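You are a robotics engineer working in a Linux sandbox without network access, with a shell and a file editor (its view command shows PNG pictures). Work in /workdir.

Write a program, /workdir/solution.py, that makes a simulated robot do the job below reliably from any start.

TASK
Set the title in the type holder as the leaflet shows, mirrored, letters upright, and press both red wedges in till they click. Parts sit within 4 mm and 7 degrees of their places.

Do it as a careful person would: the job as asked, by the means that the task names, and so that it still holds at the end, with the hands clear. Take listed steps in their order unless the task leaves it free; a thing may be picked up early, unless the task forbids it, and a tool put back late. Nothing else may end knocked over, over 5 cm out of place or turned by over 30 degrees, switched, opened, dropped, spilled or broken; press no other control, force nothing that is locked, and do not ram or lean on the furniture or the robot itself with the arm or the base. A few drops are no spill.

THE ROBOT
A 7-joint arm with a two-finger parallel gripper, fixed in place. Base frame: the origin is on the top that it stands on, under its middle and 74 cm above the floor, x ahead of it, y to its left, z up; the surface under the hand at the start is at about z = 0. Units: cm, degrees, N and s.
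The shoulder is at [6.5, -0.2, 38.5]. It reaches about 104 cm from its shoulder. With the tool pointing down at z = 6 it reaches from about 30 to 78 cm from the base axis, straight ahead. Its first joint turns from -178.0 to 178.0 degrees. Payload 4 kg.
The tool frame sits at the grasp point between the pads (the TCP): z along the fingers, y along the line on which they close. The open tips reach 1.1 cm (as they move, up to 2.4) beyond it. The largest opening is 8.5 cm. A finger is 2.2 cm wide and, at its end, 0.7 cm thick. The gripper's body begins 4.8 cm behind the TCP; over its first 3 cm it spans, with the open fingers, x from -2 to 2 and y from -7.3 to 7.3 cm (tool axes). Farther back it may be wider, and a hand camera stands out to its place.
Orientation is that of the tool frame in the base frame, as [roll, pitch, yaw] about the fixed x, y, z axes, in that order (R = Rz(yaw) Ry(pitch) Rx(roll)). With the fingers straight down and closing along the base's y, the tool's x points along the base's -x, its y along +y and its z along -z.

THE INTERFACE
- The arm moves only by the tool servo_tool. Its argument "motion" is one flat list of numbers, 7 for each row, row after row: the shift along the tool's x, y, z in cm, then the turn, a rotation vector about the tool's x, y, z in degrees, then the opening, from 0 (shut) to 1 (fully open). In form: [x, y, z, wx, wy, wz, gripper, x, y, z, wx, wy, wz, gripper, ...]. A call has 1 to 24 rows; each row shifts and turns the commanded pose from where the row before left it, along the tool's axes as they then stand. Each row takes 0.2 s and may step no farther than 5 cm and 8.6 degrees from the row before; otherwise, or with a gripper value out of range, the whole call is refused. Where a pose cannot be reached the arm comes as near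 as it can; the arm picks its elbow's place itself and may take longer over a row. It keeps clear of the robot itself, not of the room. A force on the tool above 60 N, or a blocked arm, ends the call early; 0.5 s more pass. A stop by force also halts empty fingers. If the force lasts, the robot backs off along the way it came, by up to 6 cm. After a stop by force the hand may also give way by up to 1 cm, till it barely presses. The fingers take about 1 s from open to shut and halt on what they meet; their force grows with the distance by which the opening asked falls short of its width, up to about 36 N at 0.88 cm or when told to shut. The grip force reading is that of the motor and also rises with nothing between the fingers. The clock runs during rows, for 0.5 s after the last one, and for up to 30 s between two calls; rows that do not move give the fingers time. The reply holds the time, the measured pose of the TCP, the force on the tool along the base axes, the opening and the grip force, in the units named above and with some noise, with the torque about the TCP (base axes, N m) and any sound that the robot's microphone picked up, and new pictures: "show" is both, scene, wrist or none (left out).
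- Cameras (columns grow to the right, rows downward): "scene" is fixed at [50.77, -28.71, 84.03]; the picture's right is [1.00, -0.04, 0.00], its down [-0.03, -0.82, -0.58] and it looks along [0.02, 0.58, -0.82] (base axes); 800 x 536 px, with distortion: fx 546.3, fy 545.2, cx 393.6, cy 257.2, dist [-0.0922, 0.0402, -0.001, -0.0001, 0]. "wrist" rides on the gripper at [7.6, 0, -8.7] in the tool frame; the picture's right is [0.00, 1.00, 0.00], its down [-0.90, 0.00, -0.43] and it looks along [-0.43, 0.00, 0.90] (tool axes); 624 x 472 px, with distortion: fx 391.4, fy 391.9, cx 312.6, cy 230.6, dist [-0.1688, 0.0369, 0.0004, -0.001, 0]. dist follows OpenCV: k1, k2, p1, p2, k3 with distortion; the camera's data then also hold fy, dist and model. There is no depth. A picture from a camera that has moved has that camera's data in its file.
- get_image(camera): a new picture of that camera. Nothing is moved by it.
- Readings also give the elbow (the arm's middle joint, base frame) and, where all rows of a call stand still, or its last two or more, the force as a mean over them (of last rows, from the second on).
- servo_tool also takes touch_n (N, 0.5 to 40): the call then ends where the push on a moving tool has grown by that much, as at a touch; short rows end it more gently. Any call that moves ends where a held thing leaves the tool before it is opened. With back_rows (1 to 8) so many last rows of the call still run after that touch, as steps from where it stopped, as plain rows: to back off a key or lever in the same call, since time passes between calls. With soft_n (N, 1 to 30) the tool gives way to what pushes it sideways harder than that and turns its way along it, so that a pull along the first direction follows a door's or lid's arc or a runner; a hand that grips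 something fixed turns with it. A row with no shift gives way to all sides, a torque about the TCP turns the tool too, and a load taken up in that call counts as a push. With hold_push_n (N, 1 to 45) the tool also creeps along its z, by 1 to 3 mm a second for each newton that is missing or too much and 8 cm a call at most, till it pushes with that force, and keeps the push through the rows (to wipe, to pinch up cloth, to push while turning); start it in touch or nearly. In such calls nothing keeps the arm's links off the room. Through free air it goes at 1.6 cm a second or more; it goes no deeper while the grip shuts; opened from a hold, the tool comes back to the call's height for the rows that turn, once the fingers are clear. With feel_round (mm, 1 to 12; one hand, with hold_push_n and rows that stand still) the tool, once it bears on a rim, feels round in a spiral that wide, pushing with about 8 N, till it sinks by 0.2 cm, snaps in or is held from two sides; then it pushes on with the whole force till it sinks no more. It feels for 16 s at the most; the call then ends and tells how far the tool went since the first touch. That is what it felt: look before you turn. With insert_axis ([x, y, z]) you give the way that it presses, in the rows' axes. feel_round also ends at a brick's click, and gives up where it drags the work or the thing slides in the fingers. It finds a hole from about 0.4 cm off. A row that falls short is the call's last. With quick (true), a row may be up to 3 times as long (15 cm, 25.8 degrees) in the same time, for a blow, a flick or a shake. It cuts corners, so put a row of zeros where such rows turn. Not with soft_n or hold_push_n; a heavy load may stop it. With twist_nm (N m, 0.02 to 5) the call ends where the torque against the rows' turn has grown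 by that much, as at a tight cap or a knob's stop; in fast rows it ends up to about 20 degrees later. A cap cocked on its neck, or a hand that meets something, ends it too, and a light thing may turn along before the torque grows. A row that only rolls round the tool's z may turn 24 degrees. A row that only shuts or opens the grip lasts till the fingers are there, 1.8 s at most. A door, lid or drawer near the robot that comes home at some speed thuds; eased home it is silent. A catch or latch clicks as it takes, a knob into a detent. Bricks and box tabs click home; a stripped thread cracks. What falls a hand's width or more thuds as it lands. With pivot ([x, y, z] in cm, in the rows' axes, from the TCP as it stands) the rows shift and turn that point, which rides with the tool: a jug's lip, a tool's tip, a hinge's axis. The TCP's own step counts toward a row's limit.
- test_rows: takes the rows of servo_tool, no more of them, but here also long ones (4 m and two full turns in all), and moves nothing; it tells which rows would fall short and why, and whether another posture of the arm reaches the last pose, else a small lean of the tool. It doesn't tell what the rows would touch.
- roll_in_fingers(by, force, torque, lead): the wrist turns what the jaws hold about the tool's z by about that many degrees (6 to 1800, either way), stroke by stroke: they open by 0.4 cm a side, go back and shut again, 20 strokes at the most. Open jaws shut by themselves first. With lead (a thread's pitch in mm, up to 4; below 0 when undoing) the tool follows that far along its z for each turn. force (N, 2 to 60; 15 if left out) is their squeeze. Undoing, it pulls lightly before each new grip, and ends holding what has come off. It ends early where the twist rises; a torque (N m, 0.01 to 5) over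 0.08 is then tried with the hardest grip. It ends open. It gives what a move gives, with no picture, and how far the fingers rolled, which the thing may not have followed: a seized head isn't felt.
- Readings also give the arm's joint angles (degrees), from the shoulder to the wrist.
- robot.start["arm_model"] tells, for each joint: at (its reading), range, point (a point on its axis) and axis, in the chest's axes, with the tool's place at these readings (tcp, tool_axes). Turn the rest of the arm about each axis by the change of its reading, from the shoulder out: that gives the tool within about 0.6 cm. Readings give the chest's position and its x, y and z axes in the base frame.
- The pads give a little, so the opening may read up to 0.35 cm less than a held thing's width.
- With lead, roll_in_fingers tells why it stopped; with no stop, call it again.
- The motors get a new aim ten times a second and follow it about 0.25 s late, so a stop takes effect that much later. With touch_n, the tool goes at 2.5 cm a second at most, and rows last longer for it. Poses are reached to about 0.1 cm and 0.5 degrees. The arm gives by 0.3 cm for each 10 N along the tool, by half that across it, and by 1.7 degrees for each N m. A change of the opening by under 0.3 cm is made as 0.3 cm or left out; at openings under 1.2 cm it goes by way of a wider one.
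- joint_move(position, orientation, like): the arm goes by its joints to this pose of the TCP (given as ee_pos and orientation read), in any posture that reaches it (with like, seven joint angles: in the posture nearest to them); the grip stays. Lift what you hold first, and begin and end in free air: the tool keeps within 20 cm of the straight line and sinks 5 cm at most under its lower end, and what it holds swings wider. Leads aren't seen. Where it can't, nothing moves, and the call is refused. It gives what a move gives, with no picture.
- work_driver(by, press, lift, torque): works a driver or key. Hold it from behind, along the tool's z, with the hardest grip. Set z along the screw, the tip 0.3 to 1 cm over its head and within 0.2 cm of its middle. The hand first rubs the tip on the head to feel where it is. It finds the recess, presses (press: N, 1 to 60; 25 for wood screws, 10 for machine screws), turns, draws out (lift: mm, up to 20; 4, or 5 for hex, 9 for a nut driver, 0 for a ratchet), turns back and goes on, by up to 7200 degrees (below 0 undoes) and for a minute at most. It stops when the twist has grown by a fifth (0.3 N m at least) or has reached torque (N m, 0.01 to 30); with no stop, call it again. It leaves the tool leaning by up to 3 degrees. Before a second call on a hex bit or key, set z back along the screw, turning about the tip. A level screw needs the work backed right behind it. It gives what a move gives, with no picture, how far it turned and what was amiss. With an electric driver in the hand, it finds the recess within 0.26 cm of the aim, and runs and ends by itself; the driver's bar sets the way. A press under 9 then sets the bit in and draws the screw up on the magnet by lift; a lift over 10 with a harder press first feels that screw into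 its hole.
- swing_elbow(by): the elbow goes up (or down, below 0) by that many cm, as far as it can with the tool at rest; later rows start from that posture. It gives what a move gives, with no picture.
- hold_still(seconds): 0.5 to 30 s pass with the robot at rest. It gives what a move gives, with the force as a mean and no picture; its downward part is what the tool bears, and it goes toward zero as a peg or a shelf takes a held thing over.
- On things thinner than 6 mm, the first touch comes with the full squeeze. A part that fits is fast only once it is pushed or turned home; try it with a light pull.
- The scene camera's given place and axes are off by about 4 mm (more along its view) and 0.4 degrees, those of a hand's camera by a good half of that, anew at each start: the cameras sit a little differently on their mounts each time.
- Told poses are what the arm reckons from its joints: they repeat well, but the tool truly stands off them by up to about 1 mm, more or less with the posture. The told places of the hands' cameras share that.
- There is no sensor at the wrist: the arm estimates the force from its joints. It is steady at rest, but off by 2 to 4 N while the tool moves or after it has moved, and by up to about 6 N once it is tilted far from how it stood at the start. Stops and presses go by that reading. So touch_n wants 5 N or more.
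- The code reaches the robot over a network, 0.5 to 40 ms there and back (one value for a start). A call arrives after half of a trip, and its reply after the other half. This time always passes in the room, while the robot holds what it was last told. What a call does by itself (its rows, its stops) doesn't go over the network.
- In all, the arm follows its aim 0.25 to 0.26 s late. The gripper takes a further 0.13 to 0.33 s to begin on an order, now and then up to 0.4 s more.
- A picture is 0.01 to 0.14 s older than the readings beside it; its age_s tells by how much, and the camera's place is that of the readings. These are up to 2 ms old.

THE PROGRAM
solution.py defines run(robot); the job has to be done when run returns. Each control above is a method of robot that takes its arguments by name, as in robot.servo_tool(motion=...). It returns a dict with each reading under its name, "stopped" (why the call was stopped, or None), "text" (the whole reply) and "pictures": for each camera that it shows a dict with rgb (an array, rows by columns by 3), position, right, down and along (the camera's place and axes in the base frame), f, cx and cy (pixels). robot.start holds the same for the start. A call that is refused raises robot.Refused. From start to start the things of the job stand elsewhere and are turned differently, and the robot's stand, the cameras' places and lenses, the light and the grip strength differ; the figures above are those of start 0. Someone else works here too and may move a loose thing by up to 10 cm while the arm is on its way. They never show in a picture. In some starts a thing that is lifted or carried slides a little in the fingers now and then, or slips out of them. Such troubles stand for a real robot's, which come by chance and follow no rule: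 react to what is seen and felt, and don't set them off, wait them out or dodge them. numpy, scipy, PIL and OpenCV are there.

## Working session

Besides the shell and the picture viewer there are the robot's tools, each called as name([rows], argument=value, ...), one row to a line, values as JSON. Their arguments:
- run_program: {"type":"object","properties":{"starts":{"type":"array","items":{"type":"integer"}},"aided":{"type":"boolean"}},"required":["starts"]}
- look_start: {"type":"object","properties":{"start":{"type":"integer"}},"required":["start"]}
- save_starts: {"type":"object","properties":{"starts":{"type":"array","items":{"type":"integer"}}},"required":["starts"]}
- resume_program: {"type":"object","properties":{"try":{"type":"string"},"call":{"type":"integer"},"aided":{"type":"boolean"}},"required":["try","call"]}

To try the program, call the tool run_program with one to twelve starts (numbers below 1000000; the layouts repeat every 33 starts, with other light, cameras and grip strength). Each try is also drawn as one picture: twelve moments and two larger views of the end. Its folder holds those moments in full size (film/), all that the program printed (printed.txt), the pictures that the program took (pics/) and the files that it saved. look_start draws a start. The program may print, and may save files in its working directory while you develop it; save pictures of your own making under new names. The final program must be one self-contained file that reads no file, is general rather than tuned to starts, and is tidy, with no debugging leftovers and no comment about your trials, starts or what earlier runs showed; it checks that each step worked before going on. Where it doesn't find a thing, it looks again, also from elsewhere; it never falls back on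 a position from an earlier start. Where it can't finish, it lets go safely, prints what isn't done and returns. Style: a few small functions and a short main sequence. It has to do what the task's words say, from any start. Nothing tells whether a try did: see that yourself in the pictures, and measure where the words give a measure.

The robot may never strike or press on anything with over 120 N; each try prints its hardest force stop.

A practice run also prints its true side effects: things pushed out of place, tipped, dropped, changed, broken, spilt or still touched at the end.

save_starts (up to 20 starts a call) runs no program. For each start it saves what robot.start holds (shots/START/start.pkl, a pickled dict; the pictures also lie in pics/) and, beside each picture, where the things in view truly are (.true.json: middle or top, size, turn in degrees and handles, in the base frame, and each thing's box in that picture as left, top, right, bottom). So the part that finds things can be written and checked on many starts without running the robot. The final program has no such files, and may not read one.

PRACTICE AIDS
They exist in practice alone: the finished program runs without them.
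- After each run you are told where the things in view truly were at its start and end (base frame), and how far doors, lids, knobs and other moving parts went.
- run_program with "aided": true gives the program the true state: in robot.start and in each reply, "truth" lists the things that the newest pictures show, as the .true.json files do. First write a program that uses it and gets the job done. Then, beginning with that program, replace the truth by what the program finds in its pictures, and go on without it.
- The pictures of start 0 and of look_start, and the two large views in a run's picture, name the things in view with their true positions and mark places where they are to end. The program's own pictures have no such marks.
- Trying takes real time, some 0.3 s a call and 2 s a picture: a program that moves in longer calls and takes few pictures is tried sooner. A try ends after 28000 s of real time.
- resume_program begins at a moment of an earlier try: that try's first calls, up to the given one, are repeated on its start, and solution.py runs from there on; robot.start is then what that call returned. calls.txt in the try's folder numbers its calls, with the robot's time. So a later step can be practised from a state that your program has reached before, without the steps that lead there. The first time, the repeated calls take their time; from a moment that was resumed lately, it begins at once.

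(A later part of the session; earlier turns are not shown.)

```bash
cd /workdir && ls && cat build.sh && cat src/p1.py
```

```text
build.sh
dev
pics
runs
shots
solution.py
src
start0
#!/bin/bash
cd /workdir; cat src/p1.py src/p2.py src/p3.py src/p4.py src/p5.py > dev/core.py
if [ "$1" = final ]; then cp dev/core.py solution.py; else cat dev/core.py src/dev.py $1 > solution.py; fi
python -c "import ast;ast.parse(open('solution.py').read())" && wc -l dev/core.py
"""Sets MINUTES / 2026 in the type holder, as the leaflet shows, and locks each line with a wedge.

Lengths are in cm, angles in degrees, poses are 4 x 4 matrices in the base frame.
A piece's own axes: x along the line, y towards the top of its letter, z towards its face.
"""
from collections import namedtuple
from contextlib import suppress
from functools import cache, cached_property
from itertools import product
from operator import itemgetter

import cv2
import numpy as np
from scipy.spatial.transform import Rotation

# The mirrored faces: width of the type, then the outlines of its glyph in 0.1 mm.
FACES = {
    "M": (2.2, "-97,75 -97,-75 -60,-75 -58,32 -15,-75 15,-75 58,32 60,-75 97,-75 97,75 43,75 0,-31 -43,75"),
    "I": (1.0, "-20,75 -20,-75 20,-75 20,75"),
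    "N": (1.8, "80,75 35,75 -42,-33 -42,75 -80,75 -80,-75 -35,-75 42,33 42,-75 80,-75"),
    "U": (1.7, "-72,75 -72,-26 -64,-49 -42,-68 0,-75 42,-68 64,-49 72,-26 72,75 36,75 36,-22 25,-42 0,-48 "
               "-25,-42 -36,-22 -36,75"),
    "T": (1.6, "-69,75 -69,49 -18,49 -18,-75 18,-75 18,49 69,49 69,75"),
    "E": (1.5, "-58,75 -58,49 26,49 26,13 -51,13 -51,-13 26,-13 26,-49 -61,-49 -61,-75 61,-75 61,75"),
    "S": (1.4, "-20,73 -42,62 -51,38 -25,33 -7,50 16,49 22,30 10,20 -39,4 -54,-18 -52,-47 -32,-69 -5,-75 "
               "26,-72 47,-57 55,-33 29,-29 18,-45 -7,-49 -25,-40 -23,-21 41,4 51,26 45,56 23,73"),
    "R": (1.9, "-34,75 -66,62 -81,36 -73,6 -44,-15 -86,-75 -43,-75 -2,-19 42,-19 42,-75 83,-75 83,75",
               "-40,30 -26,46 42,48 42,8 -28,9"),
    "2": (1.2, "-25,72 -44,52 -44,18 13,-48 -48,-48 -48,-75 48,-75 46,-44 -11,17 -15,40 0,50 14,41 19,29 "
               "47,32 38,60 14,75"),
    "0": (1.4, "0,75 -34,67 -54,40 -59,0 -54,-40 -34,-67 0,-75 34,-67 54,-40 59,0 54,40 34,67",
               "0,51 17,42 23,10 20,-37 0,-51 -17,-42 -23,-10 -20,37"),
    "6": (1.5, "-15,76 -45,65 -58,40 -25,36 -11,48 10,46 27,12 -6,23 -42,17 -62,-8 -61,-42 -36,-68 -2,-76 "
               "38,-66 61,-34 62,20 48,54 22,73", "-4,-2 17,-6 24,-26 10,-47 -14,-46 -26,-28 -21,-10"),
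    "5": (1.1, "-35,75 -35,51 13,51 14,21 -12,25 -34,10 -42,-18 -35,-56 -10,-75 20,-71 37,-56 42,-34 19,-33 "
               "2,-50 -14,-36 -13,-9 2,0 19,-9 40,-8 36,75"),
}
LINES = ((2.7, [*"MINUTES", "wedge"]), (-2.3, ["spacer", *"2026", "spacer", "wedge"]))
SPARES = "R5"
SLOT_END, SLOT_HALF_WIDTH, SLOT_FLOOR, HOLDER_TOP = 6.475, 0.97, 1.4, 2.4
TRAY_FLOOR, TRAY_RIM = 0.5, 1.4
SHOULDER, UPPER_ARM, FOREARM, HAND, FINGERTIP = np.array([6, 0, 38.5]), 42.1, 31.4, 31.0, 2.38
TRAVEL, HIGH = 9.8, 36  # heights of the grasp point that clear the pieces, and the leaflet
RANDOM = np.random.default_rng(0)
inverse, best = np.linalg.inv, itemgetter(0)


# held: the piece in the tool's axes; hand: the tool in the piece's; extra: opening beyond the width.
Grasp = namedtuple("Grasp", "held hand width extra goal")


class Trouble(Exception):
    """A step did not go as planned."""


# ---------------------------------------------------------------- geometry

def frame(x=0, y=0, z=0, rx=0, ry=0, rz=0):
    """The pose (or stack of poses) with this shift and rotation vector."""
    values = np.stack(np.broadcast_arrays(x, y, z, rx, ry, rz), -1).astype(float)
    flat = values.reshape(-1, 6)
    poses = np.tile(np.eye(4), (len(flat), 1, 1))
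    poses[:, :3, 3] = flat[:, :3]
    poses[:, :3, :3] = Rotation.from_rotvec(flat[:, 3:], degrees=True).as_matrix()
    return poses.reshape(values.shape[:-1] + (4, 4))


def apply(poses, points):
    return points @ np.swapaxes(poses[..., :3, :3], -1, -2) + poses[..., None, :3, 3]


def grid(*axes):
    return np.stack(np.meshgrid(*axes, indexing="ij"), -1).reshape(-1, len(axes))


def wrap(angle):
    return (angle + 180) % 360 - 180


def bearing(vector):
    return np.degrees(np.arctan2(vector[1], vector[0]))


def apart(a, b):
    """Distance on the table between the origins of two poses."""
    return np.linalg.norm(a[..., :2, 3] - b[..., :2, 3], axis=-1)


def spots(centre, radius, step):
    offsets = grid(*[np.arange(-radius, radius + step / 2, step)] * 2)
    return offsets[np.hypot(*offsets.T) <= radius] + centre[:2, 3]


def turned(places, z, yaws, stand=np.eye(4)):
    """Poses at each of these places with each of these yaws."""
    return (frame(places[:, :1], places[:, 1:], np.reshape(z, (-1, 1)), rz=yaws) @ stand).reshape(-1, 4, 4)


def clearance(points, boxes):
    """How far each point keeps from the table and from the boxes, each a (pose, size); below 0 inside."""
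    least = points[..., 2]
    for pose, size in boxes:
        least = np.minimum(least, (np.abs(apply(inverse(pose), points)) - np.divide(size, 2)).max(-1))
    return least


def rectangle(x, y, half_x, half_y):
    return np.array([[-1, -1], [1, -1], [1, 1], [-1, 1]]) * [half_x, half_y] + [x, y]


def climb(score, spread, rounds=12, tries=120):
    """The step of about this spread that scores best, found by sampling ever more narrowly."""
    mean, shape = np.zeros(len(spread)), np.diag(np.square(spread, dtype=float))
    for _ in range(rounds):
        steps = RANDOM.multivariate_normal(mean, shape, tries, method="eigh")
        good = steps[np.argsort(score(steps))[-tries // 8:]] - mean
        mean, shape = mean + good.mean(0), 0.25 * shape + 0.75 * good.T @ good / len(good)
    return mean


class Shape:
    """A box of one tint, with outlines on its top face, cut into short edges for matching."""

    def __init__(self, size, tint, outlines=(), step=0.5):
        self.size, self.tint = np.array(size, float), tint
        self.corners = grid(*[(-half, half) for half in self.size / 2])
        sides = [(a, b, np.diag(np.sign(a))[a == b]) for a, b in product(self.corners, repeat=2)
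                 if (a == b).sum() == 2 and (a <= b).all()]
        for outline in outlines:
            points = np.c_[outline, np.full(len(outline), size[2] / 2)]
            sides += [(a, b, [[0, 0, 1]] * 2) for a, b in zip(points, np.roll(points, 1, 0))]
        edges = []
        for a, b, normals in sides:
            cuts = np.linspace(a, b, int(np.linalg.norm(b - a) / step) + 2)
            edges += [(start, end, *normals) for start, end in zip(cuts, cuts[1:])]
        edges = np.array(edges, np.float32)
        self.ends, self.normals = edges[:, :2], edges[:, 2:]


HOLDER = Shape((17, 12, HOLDER_TOP), "grey", [rectangle(0, 5.4, 6, 0.35)] +
               [rectangle(0, y, SLOT_END, SLOT_HALF_WIDTH) for y, _ in LINES], 0.9)
LEAFLET = Shape((42, 30.6, 0.02), "paper", [rectangle(0, -1.2, 20, 4.5), rectangle(0, -1.2, 6.7, 13.4)], 3)


# ---------------------------------------------------------------- pictures

def ramp(values, low, high):
    return np.clip((values - low) / (high - low), 0, 1)


def blurred(image, sigma):
    return cv2.GaussianBlur(image, (0, 0), sigma) if sigma else image


class View:
    """A picture, the camera that took it, and maps of its edges and tints."""

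    def __init__(self, picture, mount=np.eye(4)):
        self.picture, self.maps = picture, {}
        self.told = frame(*picture["position"])
        axes = np.transpose([picture["right"], picture["down"], picture["along"]])
        self.told[:3, :3] = Rotation.from_matrix(axes).as_matrix()
        self.pose = self.told @ mount
        self.logs = np.log(blurred(picture["rgb"].astype(np.float32), 0.7) + 8)
        self.free = np.ones(self.logs.shape[:2], np.float32)

    def cover(self, points):
        """Leaves out the part of the picture that a solid with these corners hides."""
        pixels = self.pixels(points)
        cv2.fillConvexPoly(self.free, cv2.convexHull(np.int32(np.c_[pixels.real, pixels.imag])), 0)

    def pixels(self, points, poses=np.eye(4)):
        """Where these points of a thing at these poses show, as column + 1j * row."""
        lens = self.picture
        local = apply((inverse(self.pose) @ poses).astype(np.float32), np.float32(points))
        depth = np.maximum(local[..., 2], 1)
        x, y = local[..., 0] / depth, local[..., 1] / depth
        k1, k2, p1, p2, k3 = map(float, lens["dist"])
        r2 = np.minimum(x * x + y * y, 1.5)
        gain = 1 + r2 * (k1 + r2 * (k2 + r2 * k3)) + 2 * (p1 * y + p2 * x)
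        return (lens["cx"] + lens["f"] * (x * gain + p2 * r2)) + 1j * (lens["cy"] + lens["fy"] * (y * gain + p1 * r2))

    def scale(self, pose):
        """Pixels to the cm at this pose."""
        return self.picture["f"] / np.linalg.norm((self.pose - pose)[:3, 3])

    def read(self, name, pixels, blur=0):
        if (name, blur) not in self.maps:
            self.maps[name, blur] = blurred(self.edges if name == "edges" else self.tint(name) * self.free, blur)
        pixels = np.atleast_2d(pixels)
        return cv2.remap(self.maps[name, blur], np.float32(pixels.real), np.float32(pixels.imag),
                         cv2.INTER_LINEAR if blur else cv2.INTER_CUBIC)

    @cached_property
    def edges(self):
        """The gradient with its angle doubled, evened out so that faint edges count too."""
        across, down = (cv2.Sobel(self.logs, -1, *order, scale=1 / 8) for order in ((1, 0), (0, 1)))
        field = np.dstack([(across ** 2 - down ** 2).sum(2), 2 * (across * down).sum(2)])
        level = blurred((across ** 2 + down ** 2).sum(2), 2.5)
        return field * (self.free / (2.5 * level + 0.0015))[..., None]

    def tint(self, name):
        red, green, blue = np.moveaxis(blurred(self.logs, 0.8), 2, 0)
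        cool, olive, light = blue - red, green - (red + blue) / 2, green - np.median(green)
        if name == "free":
            return np.ones_like(green)
        if name == "light":
            return np.exp(self.logs[..., :2].mean(2))
        if name == "blue":
            return ramp(cool, 0.25, 0.5)
        if name == "red":
            return ramp(-olive, 0.15, 0.3) * ramp(-cool, 0.3, 0.6)
        if name == "brass":
            return ramp(olive, 0.12, 0.22)
        if name == "paper":
            return ramp(light, 0.1, 0.4) * ramp(cool, -0.6, -0.4)
        if name == "metal":
            return ramp(cool, -0.3, -0.12) * np.maximum(ramp(-cool, -0.6, -0.4), ramp(light, 0.3, 0.6)) * ramp(light, -0.7, -0.3)
        if name == "grey":
            return ramp(cool, -0.35, -0.15) * ramp(-cool, -0.5, -0.3)


def match(views, shape, poses, blur=0, tinted=1):
    """How well the shape at each of these poses fits the edges and tints in the views."""
    if len(poses) > 3000:
        return np.concatenate([match(views, shape, part, blur, tinted) for part in np.array_split(poses, 2)])
    total = 0
    for view in views:
        ends = view.pixels(shape.ends.reshape(-1, 3), poses)
        middle, way = (ends[:, 1::2] + ends[:, ::2]) / 2, ends[:, 1::2] - ends[:, ::2] + 1e-6
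        eye = np.float32((inverse(poses) @ view.pose)[:, :3, 3])
        first, second = (eye @ normals.T > (normals * shape.ends[:, 0]).sum(1) for normals in shape.normals.swapaxes(0, 1))
        field, doubled = view.read("edges", middle, blur), way * way / np.abs(way)
        along = -(field[..., 0] * doubled.real + field[..., 1] * doubled.imag) * (first | second)
        total += along.sum(1) / (np.abs(way) * (first | second)).sum(1) * np.hypot(1, 0.8 * blur)
        if tinted:
            centre, rim = view.pixels(np.zeros((1, 3)), poses), np.abs(way) * (first ^ second)
            core, inner, outer = (view.read(shape.tint, centre + (middle - centre) * scale, blur)
                                  for scale in (0.45, 0.85, 1.2))
            total += tinted * (((core + inner) / 2 - outer) * rim).sum(1) / rim.sum(1)
    return total / len(views)


def adjust(score, pose, spread, **effort):
    """The best scoring pose near this one; spread is along and about the base axes."""
    def moved(steps):
        poses = frame(*steps.T)
        poses[..., :3, :3] = poses[..., :3, :3] @ pose[:3, :3]
        poses[..., :3, 3] += pose[:3, 3]
        return poses
    return moved(climb(lambda steps: score(moved(steps)), spread, **effort))


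def search(views, shape, seeds, step, blur, keep=4):
    """(score, pose), the best first, after shifting and turning the most promising seeds on the table."""
    scores, found = match(views, shape, seeds, blur), []
    reach = np.linalg.norm(shape.size[:2]) / 2
    spread = np.array([step, step, 0, 0, 0, np.degrees(step / reach)]) / 2
    for _ in range(keep):
        pose = seeds[scores.argmax()]
        scores[np.abs(apply(seeds, shape.corners) - apply(pose, shape.corners)).max((1, 2)) < 2.5 * step] = -9
        pose = adjust(lambda poses: match(views, shape, poses, blur / 2), pose, spread, rounds=6)
        pose = adjust(lambda poses: match(views, shape, poses, 0.7), pose, spread / 3, rounds=6)
        found.append((match(views, shape, pose[None], 0.7)[0], pose))
    return sorted(found, key=best, reverse=True)


def find_trays(views, centre, reach):
    """The blue tray floors within reach of the centre, as (pose, size), the largest first."""
    steps = np.arange(-reach, reach, 0.2)
    points = grid(steps + centre[0, 3], steps + centre[1, 3], [TRAY_FLOOR])
    blue = np.max([view.read("blue", view.pixels(points).reshape(len(steps), -1)) for view in views], 0)
    blue = cv2.morphologyEx(np.uint8(blue > 0.5), cv2.MORPH_CLOSE, np.ones((15, 15)))
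    trays = []
    for contour in cv2.findContours(blue, cv2.RETR_EXTERNAL, cv2.CHAIN_APPROX_SIMPLE)[0]:
        (x, y), size, yaw = cv2.minAreaRect(np.float32(points[contour[:, 0] @ [1, len(steps)], :2]))
        if 11 < min(size) and max(size) < 26:
            trays.append((frame(x, y, rz=yaw), np.array(size)))
    return sorted(trays, key=lambda tray: -tray[1].prod())


def find_holder(views, centre, radius):
    """(score, pose) of the holder; its stripe and slots tell which way round it is."""
    blur = 0.35 * views[0].scale(centre)
    pose = search(views, HOLDER, turned(spots(centre, radius, 1), HOLDER_TOP / 2, np.arange(0, 180, 6)), 1, blur)[0][1]
    both_ways = [pose @ frame(0, shift, rz=turn) for turn in (0, 180) for shift in (-0.4, 0, 0.4)]
    return max((search(views, HOLDER, pose[None], 0.5, blur / 2, 1)[0] for pose in both_ways), key=best)


def find_leaflet(views, holder):
    """(score, pose) of the leaflet, which leans back somewhere round the holder and faces it."""
    seeds = turned(spots(holder, 45, 1.5), 13.2, np.arange(0, 360, 5), frame(rx=60))
    beside, _, ahead = (inverse(seeds) @ holder)[:, :3, 3].T
    return search(views, LEAFLET, seeds[(np.abs(beside) < 21) & (ahead > 8)], 2, 3, 8)[0]


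def calibrate(views, holder):
    """How the hand camera sits off its told place, and the holder's pose, from views all round it."""
    values = np.zeros(9)

    def score(steps, blur):
        mounts, holders = frame(*steps[:, :6].T), holder @ frame(*steps[:, 6:8].T, rz=steps[:, 8])
        fits = [match([view], HOLDER, view.pose @ inverse(view.told @ mounts) @ holders, blur, 0) for view in views]
        return np.mean(fits, 0) - 0.002 * np.square(steps[:, :6]).sum(1)

    for blur, spread in ((5, 0.3), (2.5, 0.15), (1, 0.06), (0, 0.03)):
        values = values + climb(lambda steps: score(values + steps, blur), spread * np.array([1, 1, 1, 2, 2, 2, 1, 1, 3]), 20, 200)
    return score(values[None], 0.7)[0], frame(*values[:6]), holder @ frame(*values[6:8], rz=values[8])
```

```bash
cd /workdir && cat src/p2.py src/p3.py
```

```text
# ---------------------------------------------------------------- pieces

# The six ways a box can rest: upright, on either x side, on either y side, face down.
STANDS = np.array([frame(), frame(ry=90), frame(ry=-90), frame(rz=90) @ frame(rx=90), frame(rz=90) @ frame(rx=-90),
                   frame(rx=180)])
FACE_HEIGHT = 1.46


class Piece:
    """One loose part: where it was last seen, whether that still holds, and whether its head end is known."""

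    def __init__(self, name):
        self.name, self.pose, self.known, self.headed, self.trail = name, None, False, True, []
        if name in FACES:
            self.shape = Shape((FACES[name][0], 1.8, 2.8), "brass")
        else:
            self.shape = Shape((1.4, 1.8, 3.4), "red") if name == "wedge" else Shape((2.95, 1.8, 2.5), "metal")
        self.size = self.shape.size

    def stand(self):
        """Index of the nearest way of resting, and whether it rests so without a tilt."""
        level = STANDS[:, 2, :3] @ self.pose[2, :3]
        return level.argmax(), level.max() > 0.995

    def upright(self):
        return self.stand() == (0, True)

    def height(self, pose):
        return np.abs(pose[2, :3]) @ self.size


@cache
def glyph(name, scale):
    """The face of a type as a picture with this many pixels to the cm; rows run along its y."""
    outlines = [np.array([point.split(",") for point in text.split()], float) for text in FACES[name][1:]]
    pixels = np.round(np.maximum(np.abs(outlines[0]).max(0) + 8, 40) * scale / 50)
    canvas = np.zeros(np.int32(pixels[::-1] * 8), np.float32)
    cv2.fillPoly(canvas, [np.int32(128 * (outline * scale / 100 + pixels / 2) - 8) for outline in outlines], 1, shift=4)
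    return cv2.resize(blurred(canvas, 0.24 * scale), np.int32(pixels), interpolation=cv2.INTER_AREA)


def face_plane(rows, columns, scale):
    """The pixel centres of a picture that lies in the face of a type."""
    return grid([FACE_HEIGHT], *[(np.arange(count) - (count - 1) / 2) / scale for count in (rows, columns)])[:, ::-1]


def facing(view, poses, axis):
    """Cosine between an axis of a piece and the way to the camera; 0 where the piece is out of sight."""
    eye = (inverse(poses) @ view.pose)[:, :3, 3]
    in_sight = view.read("free", view.pixels(np.array([[0, 0, 1.4]]), poses))[:, 0] > 0.5
    return eye[:, axis] / np.linalg.norm(eye, axis=1) * in_sight


def likeness(views, name, poses):
    """Correlation of a glyph with what shows on the face, and the weight of the views that see it."""
    pattern, total, weights = glyph(name, 16), 0, 1e-6
    points, pattern = face_plane(*pattern.shape, 16), (pattern.ravel() - pattern.mean()) / pattern.std()
    for view in views:
        seen, weight = view.read("light", view.pixels(points, poses)), ramp(facing(view, poses, 2), 0.25, 0.55)
        total += weight * (seen @ pattern) / len(pattern) / np.hypot(seen.std(1), 0.15 * seen.mean(1) + 1)
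        weights += weight
    return total / weights, weights


def ribbing(views, poses):
    """Strength of the three ribs below a wedge's head, and the weight of the views that see them."""
    heights, total, weights = np.linspace(0.35, 1.4, 28), 0, 1e-6
    wave = np.hanning(len(heights)) * np.exp(2j * np.pi * heights / 0.275)
    for view, side in product(views, (-1, 1)):
        pixels = view.pixels(grid(np.linspace(-0.4, 0.4, 11), [0.92 * side], heights), poses)
        profile = np.log(view.read("light", pixels).clip(1)).reshape(len(poses), -1, len(heights)).mean(1)
        weight = ramp(side * facing(view, poses, 1), 0.25, 0.55)
        total += weight * np.abs(np.gradient(profile, axis=1) @ wave)
        weights += weight
    return total / weights, weights


def face_seeds(view, name, centre, radius):
    """Rough poses of upright types round this centre, which also gives their height."""
    scale, seeds = 12, []
    count, pattern = int(2 * scale * (radius + 1.3)), glyph(name, scale)
    for yaw in range(0, 360, 10):
        pose = frame(*centre[:3, 3], rz=yaw)
        picture = view.read("light", view.pixels(face_plane(count, count, scale), pose).reshape(count, count))
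        scores = cv2.matchTemplate(picture, pattern, cv2.TM_CCOEFF_NORMED)
        peaks = np.argwhere((scores > 0.6) & (scores == cv2.dilate(scores, np.ones((9, 9)))))
        seeds += list(pose @ frame(*((peaks - (np.array(scores.shape) - 1) / 2) / scale).T[::-1]))
    return np.reshape(seeds, (-1, 4, 4))


def refit(views, piece, pose, play=0.15):
    """(score, pose) of a piece that lies about as expected; 1 is a good score."""
    if piece.name in FACES and pose[2, 2] > 0.995:
        stages = [lambda poses: likeness(views, piece.name, poses)[0] / 0.9] * 2
    else:
        stages = [lambda poses, blur=blur: match(views, piece.shape, poses, blur, tinted) * 1.5 / (1 + tinted)
                  for blur, tinted in ((2, 1), (0.7, 0.3))]
    for score, spread in zip(stages, (play, 0.04)):
        pose = adjust(score, pose, spread * np.array([1, 1, 0, 0, 0, 30]), rounds=7, tries=96)
    return score(pose[None])[0], pose


def way_round(views, piece, pose, expected):
    """The pose, of those that fill the same box, that its markings bear out, and whether they show its head."""
    turns = range(0, 360, 90 if abs(piece.size[0] - piece.size[1]) < 0.35 else 180)
    poses = np.array([pose @ frame(rx=over) @ frame(rz=turn) for over in (0, 180) for turn in turns])
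    if piece.name in FACES:
        strength, weight = likeness(views, piece.name, poses)
        marks = (strength - 0.35) * np.minimum(weight, 1)
    elif piece.name == "wedge":
        strength, weight = ribbing(views, poses)
        marks = (strength - strength.mean()) / (strength.mean() + 0.02) * np.minimum(weight, 1) / 2
    else:
        marks = poses[:, 2, 2]
    choice = np.argmax(marks + 0.02 * (poses * expected)[:, :3, :3].sum((1, 2)))
    return poses[choice], piece.name == "spacer" or abs(np.diff(marks.reshape(2, -1).max(1))[0]) > 0.25


# ---------------------------------------------------------------- the arm

def tool(stances):
    """Tool poses of stances: x, y, z, the bearing of the camera's side, and a lean that raises the camera."""
    x, y, z, yaw, lean = np.moveaxis(np.asarray(stances, float), -1, 0)
    return frame(x, y, z, rz=yaw) @ frame(rx=180) @ frame(ry=lean)


def stance_of(pose, twist=0):
    """The stance of a tool pose, with the wrist wound by about this twist."""
    ahead = bearing(pose[:3, 3] - SHOULDER) + twist
    lean = np.degrees(np.arctan2(pose[2, 0], -pose[2, 2]))
    return np.array([*pose[:3, 3], ahead + wrap(bearing(pose[:, 1]) + 90 - ahead), lean])


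def strain(stances):
    """How awkward each stance is for the arm with its elbow up; infinite out of reach."""
    poses = tool(stances)
    x, y, z = np.moveaxis(poses[..., :3, 3] - HAND * poses[..., :3, 2] - SHOULDER, -1, 0)
    span, swing = np.sqrt(x * x + y * y + z * z), np.arctan2(y, x)
    slope = np.arctan2(z, np.hypot(x, y)) - np.arccos(np.clip((span ** 2 + FOREARM ** 2 - UPPER_ARM ** 2) / (2 * span * FOREARM), -1, 1))
    forearm = np.stack([np.cos(slope) * np.cos(swing), np.cos(slope) * np.sin(swing), np.sin(slope)], -1)
    flex = np.degrees(np.arccos(np.clip((forearm * poses[..., :3, 2]).sum(-1), -1, 1)))
    twist = np.abs(np.asarray(stances)[..., 3] - np.degrees(swing))
    cost = ramp(np.abs(span - 50), 19, 23) + ramp(flex, 85, 110) + 2 * ramp(twist, 120, 190) ** 2
    return np.where((span > 26) & (span < 72.7) & (flex < 110) & (twist < 195), cost, np.inf)


def finger_blocks(opening):
    """(low corner, high corner) of the blocks that make up both fingers, in the tool's axes."""
    tip, inner = np.interp(opening, (3, 5.5, 8.5), (FINGERTIP, 2.05, 1.1)), opening / 2
    blocks = [(1.1, inner, inner + 0.7, tip - 0.9, tip), (1.1, inner, inner + 1.3, tip - 4, tip - 0.9),
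              (1.9, inner - 0.3, min(inner + 4.2, 7.3), tip - 7.5, tip - 4.2)]
    return [((-x, side * near, back), (x, side * far, front)) for x, near, far, back, front in blocks for side in (-1, 1)]


@cache
def hand_points(*openings):
    """Points all over the fingers at these openings, the gripper's body, the wrist and the camera."""
    blocks = [block for opening in openings for block in finger_blocks(opening)]
    fingers = [grid(np.linspace(a[0], b[0], 7), (a[1], b[1]), np.linspace(a[2], b[2], 3)) for a, b in blocks]
    body = grid((-4.2, 0, 4.2), (-4.2, 0, 4.2), (-9, -14, -19, -24, -29, -34))
    camera = grid((6, 8.5, 11), (-2.5, 0, 2.5), (-8, -12.5))
    return np.vstack([*fingers, body, camera])


def in_between(stances, pace):
    """The stances, one for each row, along straight legs through these."""
    rows = []
    for a, b in zip(stances, stances[1:]):
        count = int(max(np.linalg.norm((b - a)[:3]) / pace, np.linalg.norm((b - a)[3:]) / 7.5)) + 1
        rows += list(np.linspace(a, b, count + 1)[1:])
    return np.array(rows)


class Arm:
    """Moves the tool from stance to stance, works the fingers and takes the hand camera's pictures."""

    def __init__(self, robot):
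        self.robot, self.reply, self.opening, self.mount = robot, robot.start, 8.5, np.eye(4)
        self.held = None
        self.stance = stance_of(self.pose(), self.reply["joint angles"][6])

    def pose(self):
        pose = frame(*self.reply["ee_pos"])
        pose[:3, :3] = Rotation.from_euler("xyz", self.reply["orientation"], degrees=True).as_matrix()
        return pose

    def rows(self, stances):
        poses = np.concatenate([self.pose()[None], tool(stances)])
        steps = inverse(poses[:-1]) @ poses[1:]
        turns = Rotation.from_matrix(steps[:, :3, :3]).as_rotvec(degrees=True)
        return np.c_[steps[:, :3, 3], turns, np.full(len(steps), self.opening / 8.5)]

    def send(self, rows, **options):
        twist = self.stance[3] - bearing(self.stance[:3] - SHOULDER)
        self.reply = self.robot.servo_tool(motion=np.ravel(rows).tolist(), **{"show": "none", **options})
        self.stance = stance_of(self.pose(), twist)
        if self.held is not None and self.reply["grip_width"] < 0.4:
            raise Trouble("the piece slipped out of the fingers")

    def rest(self, count):
        return np.tile([0, 0, 0, 0, 0, 0, self.opening / 8.5], (count, 1))

    def go(self, *stances, pace=4.0, touch=None):
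        """Moves through the stances; with touch (N) it stops at a contact, and tells whether there was one."""
        path = in_between([self.stance, *stances], pace)
        rows = np.vstack([self.rows(path), self.rest(1)])
        for first in range(0, len(rows), 24):
            self.stance = path[min(first + 23, len(path) - 1)]
            self.send(rows[first:first + 24], **({"touch_n": touch} if touch else {}))
            stopped = self.reply["stopped"]
            if touch and stopped and "as was asked" in stopped:
                return True
            if stopped:
                raise Trouble(stopped)
        if np.linalg.norm((self.stance - stances[-1]) / (1, 1, 1, 4, 4)) > 1:
            raise Trouble("the arm fell short of its aim")
        return False

    def can_follow(self, stances):
        path = in_between([self.stance, *stances], 4)
        path = path[np.unique(np.linspace(0, len(path) - 1, 24).astype(int))]
        return not self.robot.test_rows(motion=self.rows(path).ravel().tolist()).get("would fall short")

    def rise(self, height=TRAVEL):
        self.go(np.r_[self.stance[:2], max(height, self.stance[2]), self.stance[3:]], pace=2)

    def grip(self, opening):
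        """Sets the fingers and returns the width that they reach."""
        if opening != self.opening:
            self.opening = opening
            self.send(self.rest(1))
            self.send(self.rest(2))
        return self.reply["grip_width"]

    def unwind(self, place):
        """Goes high above this place, into the arm's plain posture."""
        self.rise(HIGH)
        ahead = bearing(place[:3, 3] - SHOULDER)
        pose = tool([*(SHOULDER + frame(rz=ahead)[:3, 0] * 48)[:2], HIGH, ahead, 0])
        self.reply = self.robot.joint_move(
            position=pose[:3, 3].tolist(), like=[ahead, 26, 0, 84, 0, 70, 0],
            orientation=Rotation.from_matrix(pose[:3, :3]).as_euler("xyz", degrees=True).tolist())
        self.stance = stance_of(self.pose())

    def look(self):
        self.send(self.rest(1), show="wrist")
        view = View(self.reply["pictures"]["wrist"], self.mount)
        for low, high in finger_blocks(self.reply["grip_width"]):
            view.cover(apply(self.pose(), grid(*zip(low, high))))
        return view
```

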